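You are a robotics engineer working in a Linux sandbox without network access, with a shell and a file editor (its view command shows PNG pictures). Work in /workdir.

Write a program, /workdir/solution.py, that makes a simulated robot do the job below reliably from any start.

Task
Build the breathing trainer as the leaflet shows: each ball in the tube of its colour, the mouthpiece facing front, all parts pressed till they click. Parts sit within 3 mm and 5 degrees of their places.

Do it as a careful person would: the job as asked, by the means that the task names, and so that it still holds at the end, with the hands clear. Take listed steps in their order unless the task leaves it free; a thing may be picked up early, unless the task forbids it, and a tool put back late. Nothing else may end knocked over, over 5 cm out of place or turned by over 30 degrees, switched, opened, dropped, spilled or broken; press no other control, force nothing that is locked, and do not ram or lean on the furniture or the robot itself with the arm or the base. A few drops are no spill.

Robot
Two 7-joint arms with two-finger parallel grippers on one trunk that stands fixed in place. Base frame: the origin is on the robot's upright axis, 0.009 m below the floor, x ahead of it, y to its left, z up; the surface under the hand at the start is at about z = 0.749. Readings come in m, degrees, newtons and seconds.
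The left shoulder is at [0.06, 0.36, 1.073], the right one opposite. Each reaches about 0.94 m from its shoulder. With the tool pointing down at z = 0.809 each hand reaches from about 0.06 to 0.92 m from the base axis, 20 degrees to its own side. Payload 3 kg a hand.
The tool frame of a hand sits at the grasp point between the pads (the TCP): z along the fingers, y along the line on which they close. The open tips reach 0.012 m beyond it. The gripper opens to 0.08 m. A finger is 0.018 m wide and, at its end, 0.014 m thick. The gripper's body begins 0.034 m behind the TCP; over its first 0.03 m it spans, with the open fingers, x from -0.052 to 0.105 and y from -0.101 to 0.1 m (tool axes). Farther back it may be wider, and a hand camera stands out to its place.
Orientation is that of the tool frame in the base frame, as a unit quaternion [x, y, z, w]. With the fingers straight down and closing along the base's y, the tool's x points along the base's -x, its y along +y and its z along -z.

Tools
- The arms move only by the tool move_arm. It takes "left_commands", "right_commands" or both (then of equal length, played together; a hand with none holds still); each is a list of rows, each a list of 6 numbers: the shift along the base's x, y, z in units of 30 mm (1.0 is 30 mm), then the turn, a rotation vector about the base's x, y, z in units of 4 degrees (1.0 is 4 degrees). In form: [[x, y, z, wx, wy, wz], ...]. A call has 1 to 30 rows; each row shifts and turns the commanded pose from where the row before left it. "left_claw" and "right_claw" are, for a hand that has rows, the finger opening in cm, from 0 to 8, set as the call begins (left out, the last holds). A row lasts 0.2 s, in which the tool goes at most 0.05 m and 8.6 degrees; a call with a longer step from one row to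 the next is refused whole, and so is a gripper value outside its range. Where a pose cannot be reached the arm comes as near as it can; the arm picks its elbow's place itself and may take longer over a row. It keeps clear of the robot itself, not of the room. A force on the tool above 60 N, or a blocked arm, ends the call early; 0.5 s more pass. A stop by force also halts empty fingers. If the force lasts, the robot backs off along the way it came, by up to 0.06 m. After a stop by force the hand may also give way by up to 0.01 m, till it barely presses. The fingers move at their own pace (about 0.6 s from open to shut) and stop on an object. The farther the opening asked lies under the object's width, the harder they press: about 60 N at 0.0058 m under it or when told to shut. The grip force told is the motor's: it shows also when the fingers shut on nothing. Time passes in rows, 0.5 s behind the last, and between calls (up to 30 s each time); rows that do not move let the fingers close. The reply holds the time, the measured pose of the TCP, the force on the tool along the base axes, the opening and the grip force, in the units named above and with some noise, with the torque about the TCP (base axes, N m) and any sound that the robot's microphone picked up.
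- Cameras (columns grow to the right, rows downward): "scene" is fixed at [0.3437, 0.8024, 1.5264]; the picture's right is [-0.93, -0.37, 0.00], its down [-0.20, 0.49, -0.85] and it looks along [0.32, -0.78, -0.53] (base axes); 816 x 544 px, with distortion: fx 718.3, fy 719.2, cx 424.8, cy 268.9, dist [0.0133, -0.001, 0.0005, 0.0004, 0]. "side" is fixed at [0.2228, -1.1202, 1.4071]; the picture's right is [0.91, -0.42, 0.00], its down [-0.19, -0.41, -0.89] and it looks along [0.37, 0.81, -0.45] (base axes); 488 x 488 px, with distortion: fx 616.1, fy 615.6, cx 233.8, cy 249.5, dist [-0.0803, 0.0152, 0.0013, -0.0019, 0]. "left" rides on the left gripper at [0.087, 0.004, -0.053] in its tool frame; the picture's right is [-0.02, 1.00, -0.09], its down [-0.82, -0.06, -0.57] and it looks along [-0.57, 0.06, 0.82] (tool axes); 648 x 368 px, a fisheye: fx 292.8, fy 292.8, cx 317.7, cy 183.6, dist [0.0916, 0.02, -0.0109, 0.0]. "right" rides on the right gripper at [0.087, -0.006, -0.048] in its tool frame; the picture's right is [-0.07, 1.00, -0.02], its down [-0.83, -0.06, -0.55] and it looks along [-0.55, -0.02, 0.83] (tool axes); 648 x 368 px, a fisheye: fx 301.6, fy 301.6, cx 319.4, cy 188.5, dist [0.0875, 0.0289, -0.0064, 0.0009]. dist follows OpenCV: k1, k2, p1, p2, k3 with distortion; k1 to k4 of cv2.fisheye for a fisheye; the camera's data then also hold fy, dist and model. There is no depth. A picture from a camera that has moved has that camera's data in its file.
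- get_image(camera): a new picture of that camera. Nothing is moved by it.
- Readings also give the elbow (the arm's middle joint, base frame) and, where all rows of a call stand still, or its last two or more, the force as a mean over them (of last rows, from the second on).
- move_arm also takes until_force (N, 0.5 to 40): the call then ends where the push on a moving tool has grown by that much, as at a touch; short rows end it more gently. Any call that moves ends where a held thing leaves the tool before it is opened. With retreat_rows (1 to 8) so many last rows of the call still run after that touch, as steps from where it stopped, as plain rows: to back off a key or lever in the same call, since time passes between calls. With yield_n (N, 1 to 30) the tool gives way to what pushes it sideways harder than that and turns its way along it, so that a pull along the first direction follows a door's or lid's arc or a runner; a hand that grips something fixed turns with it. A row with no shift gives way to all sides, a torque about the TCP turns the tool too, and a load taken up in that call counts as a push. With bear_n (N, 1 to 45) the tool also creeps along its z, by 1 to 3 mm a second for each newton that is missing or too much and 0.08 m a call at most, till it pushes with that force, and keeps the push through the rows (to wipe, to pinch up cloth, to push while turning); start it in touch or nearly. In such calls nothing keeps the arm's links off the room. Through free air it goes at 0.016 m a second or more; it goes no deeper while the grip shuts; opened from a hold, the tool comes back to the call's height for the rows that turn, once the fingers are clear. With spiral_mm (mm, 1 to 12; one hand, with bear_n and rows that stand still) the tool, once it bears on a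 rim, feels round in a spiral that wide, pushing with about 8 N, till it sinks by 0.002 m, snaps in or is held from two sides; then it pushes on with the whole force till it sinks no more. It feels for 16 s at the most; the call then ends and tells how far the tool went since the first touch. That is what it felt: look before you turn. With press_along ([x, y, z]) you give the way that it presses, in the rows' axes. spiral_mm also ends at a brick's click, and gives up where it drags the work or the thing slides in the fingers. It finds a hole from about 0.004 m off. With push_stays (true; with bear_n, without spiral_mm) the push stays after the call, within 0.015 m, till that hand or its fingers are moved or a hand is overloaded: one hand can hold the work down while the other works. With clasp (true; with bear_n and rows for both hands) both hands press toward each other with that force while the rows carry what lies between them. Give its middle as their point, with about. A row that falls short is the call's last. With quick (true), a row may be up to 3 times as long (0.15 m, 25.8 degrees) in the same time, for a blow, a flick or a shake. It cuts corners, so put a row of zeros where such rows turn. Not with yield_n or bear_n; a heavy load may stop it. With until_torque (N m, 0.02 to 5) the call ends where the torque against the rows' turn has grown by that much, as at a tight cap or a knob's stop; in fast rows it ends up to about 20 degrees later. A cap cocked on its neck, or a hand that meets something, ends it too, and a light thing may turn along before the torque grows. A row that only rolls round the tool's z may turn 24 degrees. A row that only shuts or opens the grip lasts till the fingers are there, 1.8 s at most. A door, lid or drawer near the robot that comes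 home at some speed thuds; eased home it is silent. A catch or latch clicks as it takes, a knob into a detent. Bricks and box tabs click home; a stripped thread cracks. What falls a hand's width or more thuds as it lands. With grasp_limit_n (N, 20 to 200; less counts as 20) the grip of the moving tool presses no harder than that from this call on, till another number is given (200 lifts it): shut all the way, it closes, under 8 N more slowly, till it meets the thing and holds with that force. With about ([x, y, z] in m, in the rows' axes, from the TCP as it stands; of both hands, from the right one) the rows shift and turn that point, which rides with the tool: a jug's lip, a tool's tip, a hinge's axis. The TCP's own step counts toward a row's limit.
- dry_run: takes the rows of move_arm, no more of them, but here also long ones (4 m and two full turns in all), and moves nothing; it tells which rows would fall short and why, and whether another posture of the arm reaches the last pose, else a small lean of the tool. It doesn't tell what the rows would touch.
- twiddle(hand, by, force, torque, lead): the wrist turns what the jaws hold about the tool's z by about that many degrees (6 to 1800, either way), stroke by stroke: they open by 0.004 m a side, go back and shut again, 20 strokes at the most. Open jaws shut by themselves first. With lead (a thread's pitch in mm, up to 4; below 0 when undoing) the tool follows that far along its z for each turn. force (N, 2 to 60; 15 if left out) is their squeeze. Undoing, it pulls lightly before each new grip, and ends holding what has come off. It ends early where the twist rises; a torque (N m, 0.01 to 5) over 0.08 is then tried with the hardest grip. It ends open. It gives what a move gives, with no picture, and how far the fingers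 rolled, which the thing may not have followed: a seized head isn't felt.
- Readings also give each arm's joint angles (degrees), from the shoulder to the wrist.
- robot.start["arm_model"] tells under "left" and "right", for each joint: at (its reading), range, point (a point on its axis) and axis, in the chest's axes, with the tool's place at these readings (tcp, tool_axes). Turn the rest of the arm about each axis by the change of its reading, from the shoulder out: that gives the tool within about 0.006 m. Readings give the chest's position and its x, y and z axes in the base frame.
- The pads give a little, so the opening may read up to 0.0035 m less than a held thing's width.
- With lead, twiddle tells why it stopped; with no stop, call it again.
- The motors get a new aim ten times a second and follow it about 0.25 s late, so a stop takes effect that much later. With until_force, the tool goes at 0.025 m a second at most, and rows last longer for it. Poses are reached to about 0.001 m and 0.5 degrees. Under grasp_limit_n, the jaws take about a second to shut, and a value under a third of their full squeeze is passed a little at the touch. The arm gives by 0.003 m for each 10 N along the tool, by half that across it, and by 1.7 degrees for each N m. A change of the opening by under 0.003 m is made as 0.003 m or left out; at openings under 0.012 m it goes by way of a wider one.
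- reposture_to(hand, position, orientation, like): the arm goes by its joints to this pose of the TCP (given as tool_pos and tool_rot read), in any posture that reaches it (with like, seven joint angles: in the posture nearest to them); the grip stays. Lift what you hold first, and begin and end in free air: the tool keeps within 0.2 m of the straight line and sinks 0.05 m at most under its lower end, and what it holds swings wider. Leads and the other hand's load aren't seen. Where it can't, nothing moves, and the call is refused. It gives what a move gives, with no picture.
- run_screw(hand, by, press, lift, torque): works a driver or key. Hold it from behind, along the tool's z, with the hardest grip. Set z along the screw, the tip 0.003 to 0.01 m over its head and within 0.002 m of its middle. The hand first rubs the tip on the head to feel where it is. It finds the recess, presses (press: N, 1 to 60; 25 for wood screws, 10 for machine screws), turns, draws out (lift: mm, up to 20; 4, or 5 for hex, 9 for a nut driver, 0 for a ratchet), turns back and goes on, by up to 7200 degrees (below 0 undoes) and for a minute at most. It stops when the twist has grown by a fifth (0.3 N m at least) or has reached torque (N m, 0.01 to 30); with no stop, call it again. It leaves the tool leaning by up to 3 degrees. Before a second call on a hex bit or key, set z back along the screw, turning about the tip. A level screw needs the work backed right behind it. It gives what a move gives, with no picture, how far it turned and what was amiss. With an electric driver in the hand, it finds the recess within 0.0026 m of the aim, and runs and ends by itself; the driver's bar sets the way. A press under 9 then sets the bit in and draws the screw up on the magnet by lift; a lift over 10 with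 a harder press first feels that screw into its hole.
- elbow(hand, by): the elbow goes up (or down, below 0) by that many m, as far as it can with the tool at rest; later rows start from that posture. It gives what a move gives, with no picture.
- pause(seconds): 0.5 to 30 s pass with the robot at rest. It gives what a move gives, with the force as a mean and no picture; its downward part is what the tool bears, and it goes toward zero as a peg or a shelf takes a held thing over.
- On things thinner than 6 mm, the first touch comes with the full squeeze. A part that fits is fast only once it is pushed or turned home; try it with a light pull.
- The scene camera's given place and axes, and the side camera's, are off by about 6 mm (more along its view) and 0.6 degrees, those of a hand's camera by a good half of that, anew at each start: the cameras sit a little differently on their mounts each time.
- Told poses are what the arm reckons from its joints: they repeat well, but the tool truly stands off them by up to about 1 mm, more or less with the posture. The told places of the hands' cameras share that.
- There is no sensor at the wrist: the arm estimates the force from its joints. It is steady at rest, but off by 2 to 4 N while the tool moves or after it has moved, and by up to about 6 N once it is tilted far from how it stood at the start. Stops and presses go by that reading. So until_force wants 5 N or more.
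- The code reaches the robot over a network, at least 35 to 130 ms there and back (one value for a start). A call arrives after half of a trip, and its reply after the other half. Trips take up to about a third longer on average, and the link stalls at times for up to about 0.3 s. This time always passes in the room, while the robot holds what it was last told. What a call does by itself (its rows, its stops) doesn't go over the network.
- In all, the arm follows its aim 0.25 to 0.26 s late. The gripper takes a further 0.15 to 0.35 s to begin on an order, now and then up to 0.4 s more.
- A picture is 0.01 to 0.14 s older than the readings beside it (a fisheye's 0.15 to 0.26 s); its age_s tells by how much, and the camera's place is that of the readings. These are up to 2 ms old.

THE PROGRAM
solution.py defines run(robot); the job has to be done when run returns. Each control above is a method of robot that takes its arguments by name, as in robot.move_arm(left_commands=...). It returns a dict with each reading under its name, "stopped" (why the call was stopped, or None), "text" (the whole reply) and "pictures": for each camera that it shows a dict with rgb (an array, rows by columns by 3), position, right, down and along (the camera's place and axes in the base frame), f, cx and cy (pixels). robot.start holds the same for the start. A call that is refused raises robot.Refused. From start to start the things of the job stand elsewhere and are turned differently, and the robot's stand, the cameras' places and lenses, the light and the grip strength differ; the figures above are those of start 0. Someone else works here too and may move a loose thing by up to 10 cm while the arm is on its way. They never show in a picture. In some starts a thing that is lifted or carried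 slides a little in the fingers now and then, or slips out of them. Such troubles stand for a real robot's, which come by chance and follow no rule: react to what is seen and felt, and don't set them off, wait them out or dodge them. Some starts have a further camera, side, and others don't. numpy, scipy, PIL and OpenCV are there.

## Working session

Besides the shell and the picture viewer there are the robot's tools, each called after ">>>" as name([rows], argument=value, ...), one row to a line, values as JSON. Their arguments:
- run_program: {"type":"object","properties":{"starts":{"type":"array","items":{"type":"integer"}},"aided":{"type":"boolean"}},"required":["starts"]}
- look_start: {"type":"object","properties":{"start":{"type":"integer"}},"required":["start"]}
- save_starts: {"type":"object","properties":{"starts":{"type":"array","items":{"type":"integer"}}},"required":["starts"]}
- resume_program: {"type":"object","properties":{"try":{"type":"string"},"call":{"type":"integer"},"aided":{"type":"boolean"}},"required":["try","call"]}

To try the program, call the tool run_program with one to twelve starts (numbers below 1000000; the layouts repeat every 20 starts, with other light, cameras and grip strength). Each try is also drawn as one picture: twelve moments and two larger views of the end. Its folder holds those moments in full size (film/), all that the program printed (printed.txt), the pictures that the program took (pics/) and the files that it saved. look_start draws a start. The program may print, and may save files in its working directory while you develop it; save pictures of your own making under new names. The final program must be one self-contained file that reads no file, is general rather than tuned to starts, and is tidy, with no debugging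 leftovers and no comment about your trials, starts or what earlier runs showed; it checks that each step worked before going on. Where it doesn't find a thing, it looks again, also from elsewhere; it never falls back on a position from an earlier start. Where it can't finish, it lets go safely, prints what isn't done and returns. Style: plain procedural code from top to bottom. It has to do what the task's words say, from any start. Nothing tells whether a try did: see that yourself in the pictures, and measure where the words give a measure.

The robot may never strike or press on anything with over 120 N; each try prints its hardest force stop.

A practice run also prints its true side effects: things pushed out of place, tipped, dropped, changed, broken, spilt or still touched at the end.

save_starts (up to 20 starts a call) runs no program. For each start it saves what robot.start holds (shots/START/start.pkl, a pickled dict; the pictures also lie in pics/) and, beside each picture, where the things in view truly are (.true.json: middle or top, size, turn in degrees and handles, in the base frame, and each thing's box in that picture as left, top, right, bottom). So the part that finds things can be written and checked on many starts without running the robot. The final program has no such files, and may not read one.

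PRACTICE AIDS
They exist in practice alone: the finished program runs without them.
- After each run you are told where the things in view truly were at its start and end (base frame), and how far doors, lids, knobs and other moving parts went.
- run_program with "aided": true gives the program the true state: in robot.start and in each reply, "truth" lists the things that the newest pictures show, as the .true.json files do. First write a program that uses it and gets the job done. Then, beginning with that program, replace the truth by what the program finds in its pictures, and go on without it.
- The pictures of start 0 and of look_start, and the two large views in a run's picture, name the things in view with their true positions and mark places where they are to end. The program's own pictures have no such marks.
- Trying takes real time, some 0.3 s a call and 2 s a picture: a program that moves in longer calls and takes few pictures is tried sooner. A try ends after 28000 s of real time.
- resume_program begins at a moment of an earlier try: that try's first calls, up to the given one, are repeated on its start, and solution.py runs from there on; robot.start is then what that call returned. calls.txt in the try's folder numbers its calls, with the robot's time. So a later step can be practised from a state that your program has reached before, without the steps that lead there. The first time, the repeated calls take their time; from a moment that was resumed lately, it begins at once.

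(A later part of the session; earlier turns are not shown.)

View /workdir/runs/063_start146/film.png

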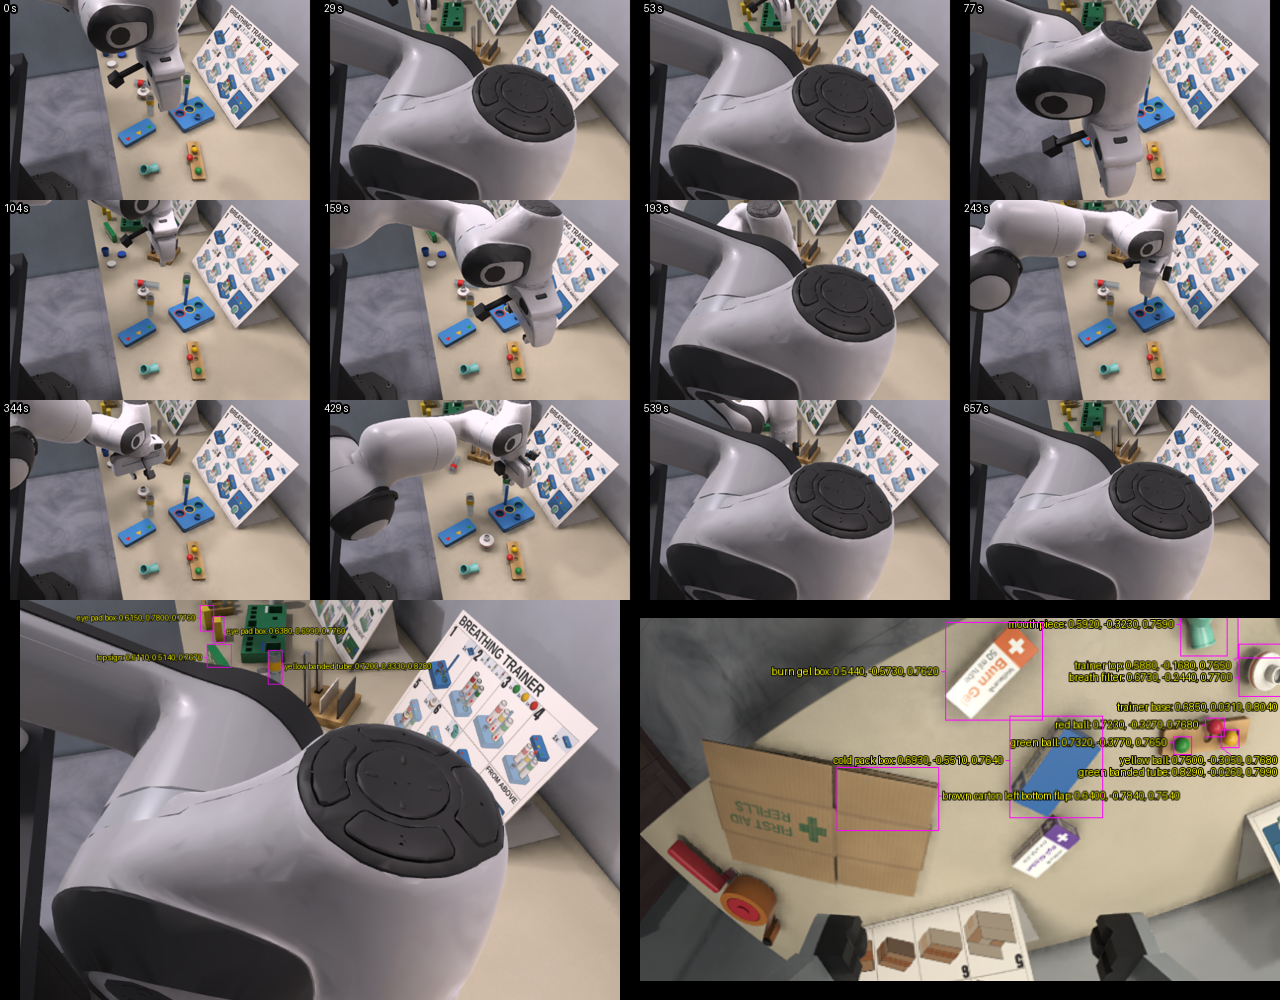

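```bash
cd /workdir; ls; cmp solution.py dev/final_063.py && echo same; wc -l solution.py; ls runs | tail -15; cat dev/build.sh
```

```text
__pycache__
dev
pics
runs
shots
solution.py
src
start0
v
same
2357 solution.py
061_start127
061_start128
061_start129
062_start143
063_start123
063_start144
063_start145
063_start146
063_start147
063_start148
063_start149
063_start150
063_start151
063_start152
063_start153
#!/bin/bash
# usage: build.sh [extra files]  -> solution.py
cd /workdir; cat src/p*.py "$@" > solution.py; python3 -c "import ast;ast.parse(open('/workdir/solution.py').read())"; wc -l solution.py
```

```bash
cd /workdir; cat src/p8_handle.py
```

```text
# ---------------------------------------------------------------- handling

HARDEST_PRESS = 53.0
EDGE_GAP = 0.035  # the trainer is kept at least this far from the bench's edge


def still_holds(job, hand):
    return hand in job["held"] and opening(job, hand) > 0.6 * job["held"][hand]["width"]


def grip(job, hand, name, width):
    """Shuts the fingers on a part and checks that they stop at its width."""
    set_fingers(job, hand, 0.0, grasp_limit_n=30 if "ball" in name else 200)
    call(job, "pause", seconds=0.5)
    if not -0.0055 < opening(job, hand) - width < 0.004:
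        set_fingers(job, hand, max(width, opening(job, hand)) + PLAY)
        back_off(job, hand)
        raise Setback("the fingers did not get the %s" % name)


def take_hold(job, hand, name):
    """Notes that a hand has a part; the fingers have centred it."""
    pose = np.linalg.inv(tool_pose(job, hand)) @ job["poses"][name]
    edges = apply(pose, job["models"][name]["at"])
    across = edges[(np.abs(edges[:, [0, 2]]) < 0.01).all(1), 1]
    pose[1, 3] -= (across.min(initial=0) + across.max(initial=0)) / 2
    job["clicked"] = False
    job["held"] = {hand: {"name": name, "pose": pose, "sure": pose, "width": opening(job, hand), "lay": job["poses"][name]}}


def back_off(job, hand, distance=0.05):
    """Draws the fingers back along their length."""
    steer(job, hand, tool_pose(job, hand) @ frame(position=-distance * UP), pace=0.01)


def let_go(job, hand, play=0.007):
    job["held"].pop(hand, None)
    set_fingers(job, hand, opening(job, hand) + play)
    call(job, "pause", seconds=0.5)
    back_off(job, hand)


def slid_pose(job, hand, views):
    """The agreement and pose that a held part has at best if it slid or swivelled in the fingers.

    Strokes that a pose takes out of sight count as missed."""
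    hold, tool, found = job["held"][hand], tool_pose(job, hand), []
    expected = strokes_shown(job, hold["name"], tool @ hold["sure"], views) + 1
    slides = np.array(list(product(np.arange(-8, 9), [0], np.arange(-8, 9)))) * 0.003
    for tilt in range(-40, 41, 8):
        guesses = tool @ frame(turn(EY, tilt)) @ shifted([hold["sure"]] * len(slides), slides)
        scores = paint_score(job, hold["name"], guesses, views) - 3 * np.linalg.norm(slides, axis=1)
        for guess, freedom in product(guesses[np.argsort(-scores)[:2]], [2.0] if tilt else [2.0, 0.02]):
            spread = (0.001, 0.0001, 0.001, 0.02, freedom, 0.1 * freedom)
            pose, agreed = fit(job, hold["name"], guess, views, tool, spread, (9, 6, 4, 2))
            shown = min(1.0, strokes_shown(job, hold["name"], pose, views) / expected)
            found.append((agreed * shown - 0.015 * freedom, pose))
    return best_first(found)[0]


def measure_hold(job, hand, views):
    """Measures how a part sits in the fingers. Tells of a likely slide.

    One picture must be clear about a change, and what it shows holds only till the next look."""
    if not still_holds(job, hand):
        raise Setback("a part left the fingers")
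    hold, tool = job["held"][hand], tool_pose(job, hand)
    name, corners = hold["name"], job["models"][hold["name"]]["corners"]
    if "ball" in name:
        return False
    pose, agreed = fit(job, name, tool @ hold["sure"], views, tool, [0.0001] * 3 + [0.02] * 3, (3, 2))
    rival, slid = slid_pose(job, hand, views)
    far = np.linalg.norm(apply(slid, corners) - apply(pose, corners), axis=1).max() > 0.004
    proven = rival > max(agreed + 0.03, 0.3) if len(views) > 1 else far and rival > agreed + 0.25
    pose = slid if proven else pose
    if len(views) > 2:
        cocked, merit = fit(job, name, pose, views, tool, (0.001, 0.0003, 0.001, 2.0, 2.0, 2.0), (9, 6, 4, 2))
        pose = cocked if merit > max(agreed, rival) + 0.1 else pose
    job["poses"][name], hold["pose"] = pose, np.linalg.inv(tool) @ pose
    if len(views) > 1 or not proven:
        hold["sure"] = hold["pose"]
    return far and rival > agreed + 0.1


def check_hold(job, hand, doubt):
    """Looks at what a hand holds; in doubt, also from the side with the other hand. Gives the pictures."""
    hold, views = job["held"][hand], [take_picture(job, hand)]
    doubt = doubt or hold["pose"] is not hold["sure"]
    if measure_hold(job, hand, views) or doubt:
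        middle = middle_of(job, hold["name"])
        views += peek(job, OTHER[hand], middle, unit(middle - camera_pose(job, views[0])[:3, 3]))
        measure_hold(job, hand, views)
    return views


def pick(job, name, route, views):
    """Takes a part up, after a last look from just above it."""
    hand, width = route["hand"], route["width"]
    park(job, OTHER[hand])
    set_fingers(job, hand, width + PLAY)
    travel(job, hand, job["poses"][name] @ route["grasp"] @ frame(position=-HOVER * UP))
    view = take_picture(job, hand)
    pose = fit_on_bench(job, name, job["poses"][name], views + [view], (4, 2))[0]
    if fit_on_bench(job, name, pose, [view], (3, 2))[1] < 0.3:
        raise Setback("the %s is no longer where it was" % name)
    set_pose(job, name, pose)
    tool = above_floor(job, name, pose, (pose @ route["grasp"])[None], width)[0][0]
    if move(job, hand, [tool @ frame(position=-0.025 * UP)], until_force=8):
        move(job, hand, [tool], until_force=8)
    leeway = min(0.004 + 0.0015 * len(job["misses"]), 0.011)
    job["misses"].extend(finger_ends(tool_pose(job, hand), width))
    if np.linalg.norm((tool_pose(job, hand) - tool)[:3, 3]) > leeway:
        back_off(job, hand)
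        raise Setback("the fingers met something on their way to the %s" % name)
    grip(job, hand, name, width)
    job["misses"].clear()
    take_hold(job, hand, name)
    steer(job, hand, shifted(tool, 0.025 * UP), pace=0.008)
    measure_hold(job, hand, [take_picture(job, hand)])


def hand_over(job, giver, grasps, costs):
    """Passes a part, low over a free place, to the other hand, which takes it by a grasp that suits its seat."""
    hold, taker = job["held"][giver], OTHER[giver]
    name, give = hold["name"], np.linalg.inv(hold["pose"])
    cost, k, pose = plan_handover(job, giver, give, hold["width"], grasps, costs, 20, 0.0015)
    if not np.isfinite(cost):
        raise Setback("the %s can't be passed on as it is held" % name)
    grasp, width = grasps["tool"][k], grasps["width"][k]
    places = [spot + height * UP for _, spot in free_spots(job, obstacles(job), 0.04, 6, (0.68, 0.0, job["bench"]))
              for height in (0.08, 0.13, 0.19, 0.26)]
    pose = cheapest((cost + 1.0, pose), meeting(job, giver, give, grasp, places))[1]
    travel(job, giver, pose @ give)
    set_fingers(job, taker, width + PLAY)
    travel(job, taker, pose @ grasp @ frame(position=-HOVER * UP))
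    measure_hold(job, giver, [take_picture(job, hand) for hand in HANDS])
    tools = [job["poses"][name] @ grasp @ frame(position=-back * UP) for back in (0.0, 0.002, 0.004)]
    free = hand_gaps(job, giver, tool_pose(job, giver), hold["width"], tools, width) > 0.0005
    if not free.any():
        raise Setback("the %s has slid too far to be passed on" % name)
    tool = tools[free.argmax()]
    steer(job, taker, tool @ frame(position=-0.03 * UP), until_force=10)
    steer(job, taker, tool, until_force=10)
    grip(job, taker, name, width)
    take_hold(job, taker, name)
    job["held"][taker]["lay"] = hold["lay"]
    let_go(job, giver, PLAY)
    park(job, giver)


def get_hold(job, name, route, views):
    """Picks a part up and, if the route says so, passes it on. Gives the hand that holds it then."""
    pick(job, name, route, views)
    if route["onward"]:
        hand_over(job, route["hand"], *route["onward"])
    return next(iter(job["held"]))


def spare_places(job, name, lay, keep_free):
    """Goals (cost and pose) at which a part can wait in easy reach, upright or as it lay."""
    model, goals = job["models"][name], []
    front = heading(job["poses"]["base"][:3, 0]) if job["fitted"] else -90.0
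    points = np.vstack([obstacles(job, name), keep_free])
    for extra, rotation in [(0.0, np.eye(3))] + [(1.0, lay[:3, :3])] * bool(lay[2, 2] < 0.9):
        radius = np.linalg.norm(((model["corners"] - model["middle"]) @ rotation.T)[:, :2], axis=1).max()
        for cost, spot in free_spots(job, points, radius, 4, lay[:3, 3]):
            for yaw in [0] if model["round"] and not extra else range(-180, 180, 30):
                goals.append((cost + extra + abs(yaw) / 90 * (not extra),
                              resting(job, name, turn(UP, front + yaw) @ rotation, spot)))
    return goals


def feel_down(job, hand, goal):
    """Goes slowly toward a pose till the tool meets something. Tells whether it did."""
    job["idle"] = np.array(job["reading"][hand + "_ft_force"])
    return not move(job, hand, [goal], pace=0.002, until_force=6)


def put_down(job, hand, goals):
    """Sets what a hand holds on the bench, by touch."""
    for first in (True, False):
        cost, tool = placing(job, hand, goals)
        if not np.isfinite(cost):
            raise Setback("there is no place to put the %s down" % job["held"][hand]["name"])
        if first or np.abs(shifted(tool, 0.03 * UP) - tool_pose(job, hand)).max() > 0.025:
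            travel(job, hand, shifted(tool, 0.03 * UP))
        if first:
            measure_hold(job, hand, [take_picture(job, hand)])
    feel_down(job, hand, shifted(tool, -0.005 * UP))
    let_go(job, hand)


def touch(job, hand, tool, width, beyond):
    """Lowers the fingertips to a pose and beyond till they meet something. Tells whether they did."""
    park(job, OTHER[hand])
    set_fingers(job, hand, width)
    travel(job, hand, shifted(tool, 0.02 * UP))
    return feel_down(job, hand, shifted(tool, -beyond * UP))


def nudge(job, hand, step, twist=(0.0, 0.0, 0.0), count=1):
    """Shifts and turns the pose that the arm aims at, which lies beyond a pressing tool. Tells whether it went."""
    rows = [(np.append(step / 0.03, np.divide(twist, 4.0)) / count).tolist()] * count
    return not call(job, "move_arm", **{hand + "_commands": rows})["stopped"]


def press(job, hand, limit, lowest, spin=0.0):
    """Pushes straight down till a little past a click, or to a force or a height; turns by spin; then eases off.

    The arm bends under the push, so its sideways force and its turn are taken out as it goes."""
    start, aimed, turned = tool_pose(job, hand), np.zeros(3), np.zeros(3)
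    tool, force = start, force_on(job, hand)
    while tool[2, 3] > lowest and force[2] < limit and aimed[2] > -0.06:
        step = 0.00015 * force + 0.3 * (start - tool)[:3, 3]
        step[2] = -np.clip((limit - force[2]) / 5000, 0.001, 0.002)
        twist = 0.7 * twist_between(tool, start)
        if not nudge(job, hand, step, twist):
            return
        aimed, turned, tool, force = aimed + step, turned + twist, tool_pose(job, hand), force_on(job, hand)
        if job["clicked"] and not spin:
            limit = min(limit, force[2] + 3)
    if not spin or nudge(job, hand, np.zeros(3), spin * UP, 12):
        nudge(job, hand, (tool - start)[:3, 3] - aimed, twist_between(start, tool) - turned, 6)


def grip_in_place(job, name, goal):
    """Grips a part of the trainer by a grasp that also suits a goal. Gives the hand."""
    route = plan_route(job, name, [(0.0, goal)], False, name != "base")
    if not route or touch(job, route["hand"], job["poses"][name] @ route["grasp"], route["width"] + PLAY, 0.0):
        raise Setback("there is no room to grip the %s" % name)
    grip(job, route["hand"], name, route["width"])
    return route["hand"]


def room_to_slide(job, name, way, points):
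    """The least gap, seen from above, that a part keeps to points when it slides along a way."""
    skin, others = apply(job["poses"][name], job["models"][name]["skin"]), cKDTree(points[:, :2])
    return min(others.query((skin + share * way)[:, :2])[0].min() for share in (0.35, 0.7, 1.0))


def plan_drag(job, name):
    """How a fingertip best slides a flat part toward the arms: cost, hand, tool pose and way."""
    points, middle, best = obstacles(job, name), middle_of(job, name), (np.inf, None, None, None)
    height = apply(job["poses"][name], job["models"][name]["skin"])[:, 2].max()
    for length, bearing in product((0.13, 0.09, 0.05), range(90, 271, 15)) if name == "top" else []:
        way = length * turn(UP, bearing) @ EX
        room = room_to_slide(job, name, way, points)
        extra = 30 * max(0.72, reach_to(job, middle + way)) + 4 * ramp(room, 0.04, 0)
        if room > 0.005 and within_bench(job, middle + way) > 0.07 and extra < best[0]:
            spots = [middle + ahead * unit(way) for ahead in (0.014, 0.03, 0.045)]
            spots = [np.append(spot[:2], height) for spot in spots if gap_to(job, name, spot) < -0.007]
            cost, hand, tool = fingertip_pose(job, spots, 0.01, points, range(-60, 61, 15), ways=[way])
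            best = cheapest(best, (cost + extra, hand, tool, way))
    return best


def drag(job, name):
    """Slides a flat part toward the arms under a fingertip. Tells whether there was a way to."""
    cost, hand, tool, way = plan_drag(job, name)
    if not np.isfinite(cost):
        return False
    if touch(job, hand, tool, 0.01, 0.006):
        move(job, hand, [shifted(tool_pose(job, hand), way)], pace=0.005, bear_n=7, press_along=[0, 0, -1])
        job["poses"][name] = shifted(job["poses"][name], way)
    steer(job, hand, shifted(tool_pose(job, hand), 0.04 * UP))
    return True


def edge_gap(job, base):
    """How far a base stands from the bench's front edge."""
    return within_bench(job, apply(base, job["models"]["base"]["corners"])).min()


def site_cost(job, base):
    """What speaks against working on a base in a pose: its reach, its turn and the bench's edge."""
    reach = np.sum(((base[:2, 3] - (0.64, 0.0)) / (0.07, 0.1)) ** 2)
    corners = apply(base, job["models"]["base"]["corners"])
    edge = 4 * edge_risk(job, corners).max() + 10 * ramp(edge_gap(job, base), 0.06, 0.0)
    return reach + (wrap(heading(base[:3, 0]) + 90) / 25) ** 2 + edge


def trainer_slides(job):
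    """Free straight ways along which the trainer can slide to another place of work, each after its cost."""
    base, points = job["poses"]["base"], obstacles(job, "base", *job["fitted"])
    points = thinned(points[np.linalg.norm(points - base[:3, 3], axis=1) < 0.6] * (1, 1, 0), 0.003)
    ways = [np.array([x, y, base[2, 3]]) - base[:3, 3]
            for x, y in product(np.linspace(0.6, 0.72, 5), np.linspace(-0.2, 0.2, 9))]
    return [(site_cost(job, shifted(base, way)) + 10 * np.linalg.norm(way), way) for way in ways
            if edge_gap(job, shifted(base, way)) > EDGE_GAP + 0.01 and room_to_slide(job, "base", way, points) > 0.012]


def slide_trainer(job, slides):
    """Slides the trainer along the cheapest of some ways. Tells whether there was one."""
    cost, way = cheapest((np.inf, None), *slides)
    if not np.isfinite(cost):
        return False
    before = job["poses"]["base"]
    locate(job, "base")
    if np.linalg.norm((job["poses"]["base"] - before)[:3, 3]) > 0.01:
        raise Setback("the base is no longer where it was")
    handle = next((name for name in ("filter", "top") if name in job["fitted"]
                   and plan_route(job, name, [(0.0, job["poses"][name])], False)), "base")
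    hand = grip_in_place(job, handle, job["poses"][handle])
    start = tool_pose(job, hand)
    move(job, hand, [shifted(start, way)], pace=0.005, until_force=15)
    set_pose(job, "base", shifted(job["poses"]["base"], (tool_pose(job, hand) - start)[:3, 3] * [1, 1, 0]))
    let_go(job, hand)
    locate(job, "base")
    return True


def relocate(job, name, goals, views, may_hand_over=False):
    """Carries a part to one of some goals on the bench. Tells whether there was a way to."""
    route = plan_route(job, name, goals, may_hand_over)
    if route:
        put_down(job, get_hold(job, name, route, views), goals)
    return bool(route)


def stand_up(job, name, views):
    """Sets a lying part upright on a free place between the arms. Tells whether there was a way to."""
    goals = spare_places(job, name, frame(position=(0.6, 0.0, job["bench"])), work_area(job, job["poses"]["base"]))
    return job["poses"][name][2, 2] < 0.9 and "ball" not in name and relocate(job, name, goals, views, True)


def move_aside(job, name, keep_free):
    """Brings a loose part to a free place in easy reach. Tells whether there was a way to."""
    views = locate(job, name)
    return relocate(job, name, spare_places(job, name, job["poses"][name], keep_free), views) or drag(job, name)


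def work_area(job, base):
    """Points on the bench under and round a base, where the hands need room."""
    x, y = np.meshgrid(np.arange(-0.1, 0.101, 0.01), np.arange(-0.14, 0.081, 0.01))
    return apply(base, np.stack([x.ravel(), y.ravel(), 0 * x.ravel()], 1) * job["scale"])


def note_loss(job, name):
    """Guesses where a part is that left the hand: in its seat if it was over it, else on the bench."""
    pose, model = job["poses"][name], job["models"][name]
    if name != "base" and np.linalg.norm((seat_of(job, name)[0] - pose)[:2, 3]) < 0.012:
        set_fitted(job, job["fitted"], [name])
    else:
        rest = max(model["rests"], key=lambda rest: rest @ pose[2, :3])
        set_pose(job, name, resting(job, name, swing(pose[:3, :3] @ rest, UP) @ pose[:3, :3], middle_of(job, name)))


def free_hands(job):
    """Lifts the hands off the work and sets down what one still holds."""
    call(job, "pause", seconds=1.0)
    for hand in sorted(HANDS, key=lambda hand: hand in job["held"]):
        if hand in job["held"] and (job["clicked"] or not still_holds(job, hand)):
            hold = job["held"].pop(hand)
            set_fingers(job, hand, hold["width"] + 0.007)
            note_loss(job, hold["name"])
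        if hand in job["held"]:
            hold = job["held"][hand]
            move(job, hand, [shifted(tool_pose(job, hand), 0.02 * UP)], pace=0.01)
            keep_free = work_area(job, job["poses"]["base"])[:0 if hold["name"] == "base" else None]
            goals = spare_places(job, hold["name"], hold["lay"], keep_free) + [(6.0, hold["lay"])]
            put_down(job, hand, [(cost + 1.5 * job["dice"].random(), goal) for cost, goal in goals])
        elif tool_pose(job, hand)[2, 3] < job["bench"] + 0.3:
            if job["reading"][hand + "_grasp_force"] > 5:
                set_fingers(job, hand, opening(job, hand) + 0.007)
            move(job, hand, [tool_pose(job, hand) @ frame(position=-0.03 * UP)], pace=0.01)
        park(job, hand)
```

```bash
cd /workdir; cat runs/063_start146/printed.txt | head -60; wc -l runs/063_start146/calls.txt; ls runs/063_start146; ls runs/063_start146/pics | wc -l; cat dev/mont.py
```

```text
Setback: stopped in row 1 (left hand): the force on the tool changed by as much as was asked.
Setback: stopped in row 1 (left hand): the force on the tool changed by as much as was asked.
Setback: stopped in row 1 (left hand): the force on the tool changed by as much as was asked.
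Setback: stopped in row 1 (left hand): the force on the tool changed by as much as was asked.
Setback: stopped in row 1 (left hand): the force on the tool changed by as much as was asked.
Setback: stopped in row 1 (left hand): the force on the tool changed by as much as was asked.
Setback: stopped in row 1 (left hand): the force on the tool changed by as much as was asked.
Setback: stopped in row 1 (left hand): the force on the tool changed by as much as was asked.
Setback: stopped in row 1 (left hand): the force on the tool changed by as much as was asked.
Setback: stopped in row 1 (left hand): the force on the tool changed by as much as was asked.
Setback: stopped in row 1 (left hand): the force on the tool changed by as much as was asked.
Setback: stopped in row 1 (left hand): the force on the tool changed by as much as was asked.
Setback: stopped in row 1 (left hand): the force on the tool changed by as much as was asked.
Setback: stopped in row 1 (left hand): the force on the tool changed by as much as was asked.
Setback: stopped in row 1 (left hand): the force on the tool changed by as much as was asked.
Setback: stopped in row 1 (left hand): the force on the tool changed by as much as was asked.
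Setback: stopped in row 1 (left hand): the force on the tool changed by as much as was asked.
Setback: stopped in row 1 (left hand): the force on the tool changed by as much as was asked.
Not done: yellow tube, red tube, green tube, yellow ball, red ball, green ball, top, filter, mouthpiece.
434 runs/063_start146/calls.txt
calls.txt
film
film.png
pics
printed.txt
solution.py
120
import sys,glob,json,os
from PIL import Image,ImageDraw
d,a,b=sys.argv[1],int(sys.argv[2]),int(sys.argv[3]); cols=int(sys.argv[4]) if len(sys.argv)>4 else 3
fs=sorted([f for f in glob.glob(f'/workdir/runs/{d}/pics/*.png') if a<=int(os.path.basename(f).split('_')[0])<=b],key=lambda f:int(os.path.basename(f).split('_')[0]))
w=1296//cols; h=w*368//648
W=Image.new('RGB',(w*cols,h*((len(fs)+cols-1)//cols)))
for i,f in enumerate(fs):
    im=Image.open(f).convert('RGB').resize((w,h),Image.LANCZOS).rotate(180); p=json.load(open(f[:-3]+'json'))['position']
    ImageDraw.Draw(im).text((3,3),os.path.basename(f)[:-4]+' '+str([round(x,2) for x in p]),fill=(255,0,255)); W.paste(im,((i%cols)*w,(i//cols)*h))
W.save('/workdir/v/m.png'); print(len(fs))
```

```bash
cd /workdir; cat src/p9_build.py
```

```text
# ---------------------------------------------------------------- building

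# Where fingertips press on a part that stands in its seat, and how far they are open (mm).
PRESS_SPOTS = {"tube": (0, 0, TUBE_LENGTH, 14), "top": (0, -3, 18, 30),
               "filter": (0, 0, FILTER_HEIGHT, 13), "mouthpiece": (0, -1, 19, 26)}


def work_places(job):
    """Poses of the base that face the robot in reach of both hands: cost, pose and the parts in the way."""
    skins = {name: thinned(apply(pose, job["models"][name]["skin"]), 0.008)
             for name, pose in job["poses"].items() if name != "base"}
    skins["clutter"] = job["clutter"][np.abs(job["clutter"][:, 1]) < 0.35]
    tall = cKDTree(job["clutter"][job["clutter"][:, 2] > job["bench"] + 0.11, :2])
    poses = [frame(turn(UP, yaw), (x, y, job["bench"]))
             for x, y, yaw in product(np.arange(0.58, 0.72, 0.015), np.arange(-0.15, 0.151, 0.015), (-90, -105, -75))]
    places = []
    for pose in [job["poses"]["base"]] + poses:
        cost, blocking = site_cost(job, pose) + 3 * ramp(tall.query(pose[:2, 3])[0], 0.22, 0.12), []
        for name, skin in skins.items():
            x, y, _ = unapply(pose, skin).T / job["scale"]
            if ((np.abs(x) < 0.085) & (np.abs(y) < 0.071)).any():
                blocking.append(name)
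                cost += 100 if name == "clutter" else 4 if "ball" in name else 1.3
            elif ((np.abs(x) < 0.105) & (np.abs(y - 0.02) < 0.16)).any():
                cost += 0.4
        places.append((cost - 0.7 * (not places), pose, blocking if places else []))
    return sorted(places, key=lambda place: place[0])


def bring_base(job):
    """Makes room and carries the base by its post to where both hands can work on it."""
    for _ in range(8):
        _, pose, blocking = work_places(job)[0]
        if pose is job["poses"]["base"]:
            return
        if "clutter" not in blocking and any(move_aside(job, name, work_area(job, pose)) for name in blocking):
            continue
        views = locate(job, "base")
        goals = [(cost, pose) for cost, pose, blocking in work_places(job) if not blocking][:12]
        if goals[0][1] is job["poses"]["base"] or relocate(job, "base", goals, views):
            locate(job, "base")
            return
        if not relocate(job, "base", spare_places(job, "base", job["poses"]["base"], np.zeros((0, 3))), views):
            make_room(job, "base")


def make_room(job, name):
    """Moves away the nearest loose part that can be moved, or else the trainer."""
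    skin = thinned(apply(job["poses"][name], job["models"][name]["skin"]), 0.008)
    gaps = {other: gap_to(job, other, skin).min() for other in job["poses"] if other not in [name, "base"] + job["fitted"]}
    keep_free = np.vstack([work_area(job, job["poses"]["base"]), middle_of(job, name) + lathe([(0.05, 0), (0.12, 0)])])
    if any(move_aside(job, other, keep_free) for other in sorted(gaps, key=gaps.get) if gaps[other] < 0.12):
        return
    grasps, slides = grasps_of(job, name), []
    for cost, way in trainer_slides(job):
        if np.linalg.norm(way) > 0.04:
            moved = dict(job, poses=dict(job["poses"]))
            set_pose(moved, "base", shifted(job["poses"]["base"], way))
            access = min(plan_drag(moved, name)[0], *(pick_costs(moved, hand, name, grasps)[1].min() for hand in HANDS))
            slides.append((cost if name == "base" else access + 0.3 * cost, way))
    if not slide_trainer(job, slides):
        raise Setback("there is no way to get at the %s" % name)


def keep_off_edge(job):
    """Slides the trainer back if it has come near the bench's edge."""
    for _ in range(3):
        if edge_gap(job, job["poses"]["base"]) < EDGE_GAP and not slide_trainer(job, trainer_slides(job)):
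            make_room(job, "base")


def release_pose(job, name):
    """Where the hand lets go of a part: in its seat, or for a ball in its tube's mouth."""
    seat, depth = seat_of(job, name)
    return (shifted(seat, (depth - 0.001) * UP), 0.004) if "ball" in name else (seat, depth)


def check_base(job, hand, views):
    """Follows the base in pictures; where they don't show it well, the other hand looks."""
    pose, agreed = fit_on_bench(job, "base", job["poses"]["base"], views, (14, 8, 4, 2))
    if agreed < 0.45 or strokes_shown(job, "base", pose, views) < 120:
        aim = apply(job["poses"]["base"], 0.03 * UP)
        views = views + peek(job, OTHER[hand], aim)
        agreed, pose = best_first([rated(job, "base", pose, views)] + search(job, "base", views, aim))[0]
    if agreed < 0.42:
        raise Setback("the base is no longer where it was")
    set_pose(job, "base", pose)


def line_up(job, hand, name, doubt):
    """Brings a held part just over its seat, measuring both on the way. Gives the tool pose that seats it."""
    for attempt in range(3):
        goal, depth = release_pose(job, name)
        cost, planned = placing(job, hand, [(0.0, goal)])
        if not np.isfinite(cost):
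            raise Setback("the %s can't be brought to its seat as it is held" % name)
        from_post = unit((goal[:3, 3] - apply(job["poses"]["base"], POST_Y / 1000 * EY)) * (1, 1, 0))
        aside = 0.024 * from_post * (job["models"][name]["type"] not in ("ball", "top"))
        travel(job, hand, overhead(job, hand, shifted(planned, aside + (depth + 0.03) * UP), 0.0)[0])
        check_base(job, hand, check_hold(job, hand, doubt and not attempt))
        goal, in_hand = release_pose(job, name)[0], job["held"][hand]["pose"]
        if job["models"][name]["round"]:
            rotation = (planned @ in_hand)[:3, :3]
            goal[:3, :3] = swing(rotation[:, 2], UP) @ rotation
        tool = above_floor(job, name, goal, (goal @ np.linalg.inv(in_hand))[None], opening(job, hand))[0][0]
        if np.abs(planned - tool)[:3, :3].max() < 0.06 and np.abs(planned - tool)[:3, 3].max() < 0.006:
            steer(job, hand, shifted(tool, (depth + 0.02) * UP), until_force=8)
            steer(job, hand, shifted(tool, (depth + 0.006) * UP), until_force=8)
            return tool
    raise Setback("the %s could not be lined up with its seat" % name)


def insert(job, hand, name):
    """Pushes a held part into its seat, as hard as the grip allows, and lets go."""
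    for attempt in range(3):
        tool = line_up(job, hand, name, attempt > 0)
        depth = release_pose(job, name)[1]
        feel_down(job, hand, tool)
        if "ball" in name:
            return let_go(job, hand, 0.009)
        inside = tool[2, 3] + depth - 0.005
        if tool_pose(job, hand)[2, 3] > inside:
            press(job, hand, 20 + 6 * attempt, inside - 0.001)
        if tool_pose(job, hand)[2, 3] < inside or job["clicked"]:
            press(job, hand, min(HARDEST_PRESS, job["reading"][hand + "_grasp_force"]), tool[2, 3] - 0.0035)
            return let_go(job, hand)
        steer(job, hand, shifted(tool_pose(job, hand), (depth + 0.01) * UP), pace=0.005)
    raise Setback("the %s does not go into its seat" % name)


def press_home(job, name, pose):
    """Presses a part that stands in its seat with the fingertips; the mouthpiece astride its elbow."""
    *spot, width = np.array(PRESS_SPOTS[job["models"][name]["type"]]) * job["scale"] / 1000
    yaws = heading(pose[:3, 1]) + np.array((0, 180) if name == "mouthpiece" else ANY_TURN)
    cost, hand, tool = fingertip_pose(job, [apply(pose, spot)], width, obstacles(job, name), range(-35, 36, 10), yaws)
    if not np.isfinite(cost):
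        raise Setback("there is no room to press the %s" % name)
    if touch(job, hand, tool, width, 0.005):
        if name == "mouthpiece":
            nudge(job, hand, 0.003 * UP)
            set_fingers(job, hand, 0.0, grasp_limit_n=200)
        press(job, hand, HARDEST_PRESS, tool[2, 3] - 0.012)
        set_fingers(job, hand, width + 0.006 * (name == "mouthpiece"))
    back_off(job, hand)


def ball_shows(job, name, views):
    """Whether a ball's hue shows through its tube, just over the deck."""
    points = apply(seat_of(job, name)[0], sphere(3, 6) * job["scale"] / 1000)
    seen = np.array([np.median(colours_at(job, view, project(job, view, points[None])), 1) for view in views], np.float32)
    hue, saturation, _ = cv2.cvtColor(seen, cv2.COLOR_RGB2HSV)[:, 0].T
    return bool(np.any((np.abs(wrap(hue - PAINTS[name.split()[0]][0])) < 52) & (saturation > 0.15)))


def seen_in_seat(job, name):
    """The pose in which a part is seen to stand in its seat, or None."""
    views = view_trainer(job, name)
    seat, depth = seat_of(job, name)
    if "ball" in name:
        return seat if ball_shows(job, name, views) else None
    spread = (0.0005, 0.0005, 0.005, 3.0, 3.0, 0.01 if job["models"][name]["round"] else 10.0)
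    guesses = [seat @ frame(turn(UP, yaw), rise * UP)
               for yaw in (range(-60, 61, 15) if name == "mouthpiece" else [0]) for rise in (0.0, 0.004, 0.008)]
    agreed, pose = best_first(fit(job, name, guess, views, seat, spread, (10, 7, 4, 2))[::-1] for guess in guesses)[0]
    x, y, z = unapply(seat, pose[:3, 3])
    return pose if agreed > 0.35 and np.hypot(x, y) < 0.004 and -0.003 < z < depth else None


def view_trainer(job, name):
    """Pictures of a part's seat from the front."""
    for _ in range(2):
        base = job["poses"]["base"]
        aim = (middle_of(job, name) + apply(base, 0.03 * UP)) / 2
        views = look(job, aim, 2, 0.21, side=-3 * base[:3, 1])
        pose, agreed = fit_on_bench(job, "base", base, views, (14, 8, 4, 2))
        if agreed > 0.45:
            set_pose(job, "base", pose)
            break
        locate(job, "base")
    return views


def face_front(job, name, pose):
    """Turns a seated part till it is seen to face front; a push keeps the base from turning along."""
    for _ in range(4):
        if pose is None:
            break
        seat = seat_of(job, name)[0]
        askew = wrap(heading(pose[:3, 0]) - heading(seat[:3, 0]))
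        if abs(askew) < 2.5:
            return
        job["poses"][name] = pose
        hand = grip_in_place(job, name, seat)
        push = min(30.0, 0.8 * job["reading"][hand + "_grasp_force"])
        press(job, hand, push, tool_pose(job, hand)[2, 3] - 0.004, -askew)
        let_go(job, hand)
        pose = seen_in_seat(job, name)
    raise Setback("the %s is not seen to face front" % name)


def fetch(job, name):
    """Gets a part into a hand, by a grasp with which it can be seated. Gives that hand."""
    may_hand_over = job["models"][name]["type"] not in ("ball", "mouthpiece")
    for attempt in range(6):
        views = locate(job, name)
        route = plan_route(job, name, [(0.0, release_pose(job, name)[0])], may_hand_over, True)
        if route:
            return get_hold(job, name, route, views)
        if attempt == 3:
            make_room(job, "base")
        elif not (stand_up(job, name, views) or move_aside(job, name, work_area(job, job["poses"]["base"]))):
            make_room(job, name)
    raise Setback("no grasp brings the %s to its seat" % name)


def fit_part(job, name):
    """Fetches a part, seats it and checks that it is home."""
    before = [other for other in job["fitted"] if other != name]
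    if name not in job["fitted"]:
        insert(job, fetch(job, name), name)
    set_fitted(job, before, [name])
    pose = seen_in_seat(job, name)
    for _ in range(2):
        if pose is not None and not job["clicked"] and "ball" not in name:
            press_home(job, name, pose)
            pose = seen_in_seat(job, name)
    if not job["clicked"] and pose is None:
        set_fitted(job, before)
        raise Setback("the %s is not in its seat" % name)
    if not job["clicked"] and pose[2, 3] > job["poses"][name][2, 3] + 0.0025:
        raise Setback("the %s does not go home" % name)
    if name == "mouthpiece":
        face_front(job, name, pose)
    if not job["clicked"] and "ball" not in name:
        print("The %s sits in its place and was pressed hard, but no click was heard." % name)
    set_fitted(job, before + [name])


def persist(job, step, *arguments):
    """Tries a step till it works. Tells whether it did."""
    for attempt in range(9):
        try:
            if attempt or job["held"]:
                free_hands(job)
            if attempt and step is fit_part:
                locate(job, "base")
            step(job, *arguments)
            return True
        except Exception as trouble:
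            print("Setback: %s." % trouble)
    return False


def leave(job):
    """Takes the hands off the work; what can't be set down in a good place is lowered where it is."""
    if not persist(job, free_hands):
        for hand in list(job["held"]):
            tool = tool_pose(job, hand)
            feel_down(job, hand, shifted(tool, (job["bench"] - tool[2, 3]) * UP))
            set_fingers(job, hand, job["held"].pop(hand)["width"] + PLAY)
        persist(job, free_hands)


def start_job(robot):
    """All that the program knows; the bench's height and the kit's scale are first guesses."""
    job = {"robot": robot, "reading": robot.start, "clicked": False, "idle": np.zeros(3), "misses": [],
           "bench": 0.745, "order": COLOURS, "shapes": kit_shapes(COLOURS), "poses": {}, "held": {}, "fitted": [],
           "gains": {}, "lenses": {}, "clutter": np.zeros((1, 3)), "dice": np.random.default_rng(0),
           "arms": {hand: read_arm(robot.start, hand) for hand in HANDS},
           "mounts": {hand: np.eye(4) for hand in HANDS}}
    for hand in HANDS:
        camera = make_view(job, hand, robot.start["pictures"][hand])["told"]
        job["lenses"][hand] = np.linalg.inv(tool_pose(job, hand)) @ camera
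    set_scale(job, 1.0)
    return job


def run(robot):
    job = start_job(robot)
    ready = persist(job, survey)
    if ready:
        persist(job, bring_base)
    left, middle, right = job["order"]
    to_do = [colour + kind for kind in (" tube", " ball") for colour in (middle, left, right)]
    to_do += ["top", "filter", "mouthpiece"]
    while ready and to_do:
        persist(job, keep_off_edge)
        if not persist(job, fit_part, to_do[0]):
            break
        to_do.pop(0)
    leave(job)
    print("Not done: " + ", ".join(to_do) + "." if to_do else "The breathing trainer is built.")
```

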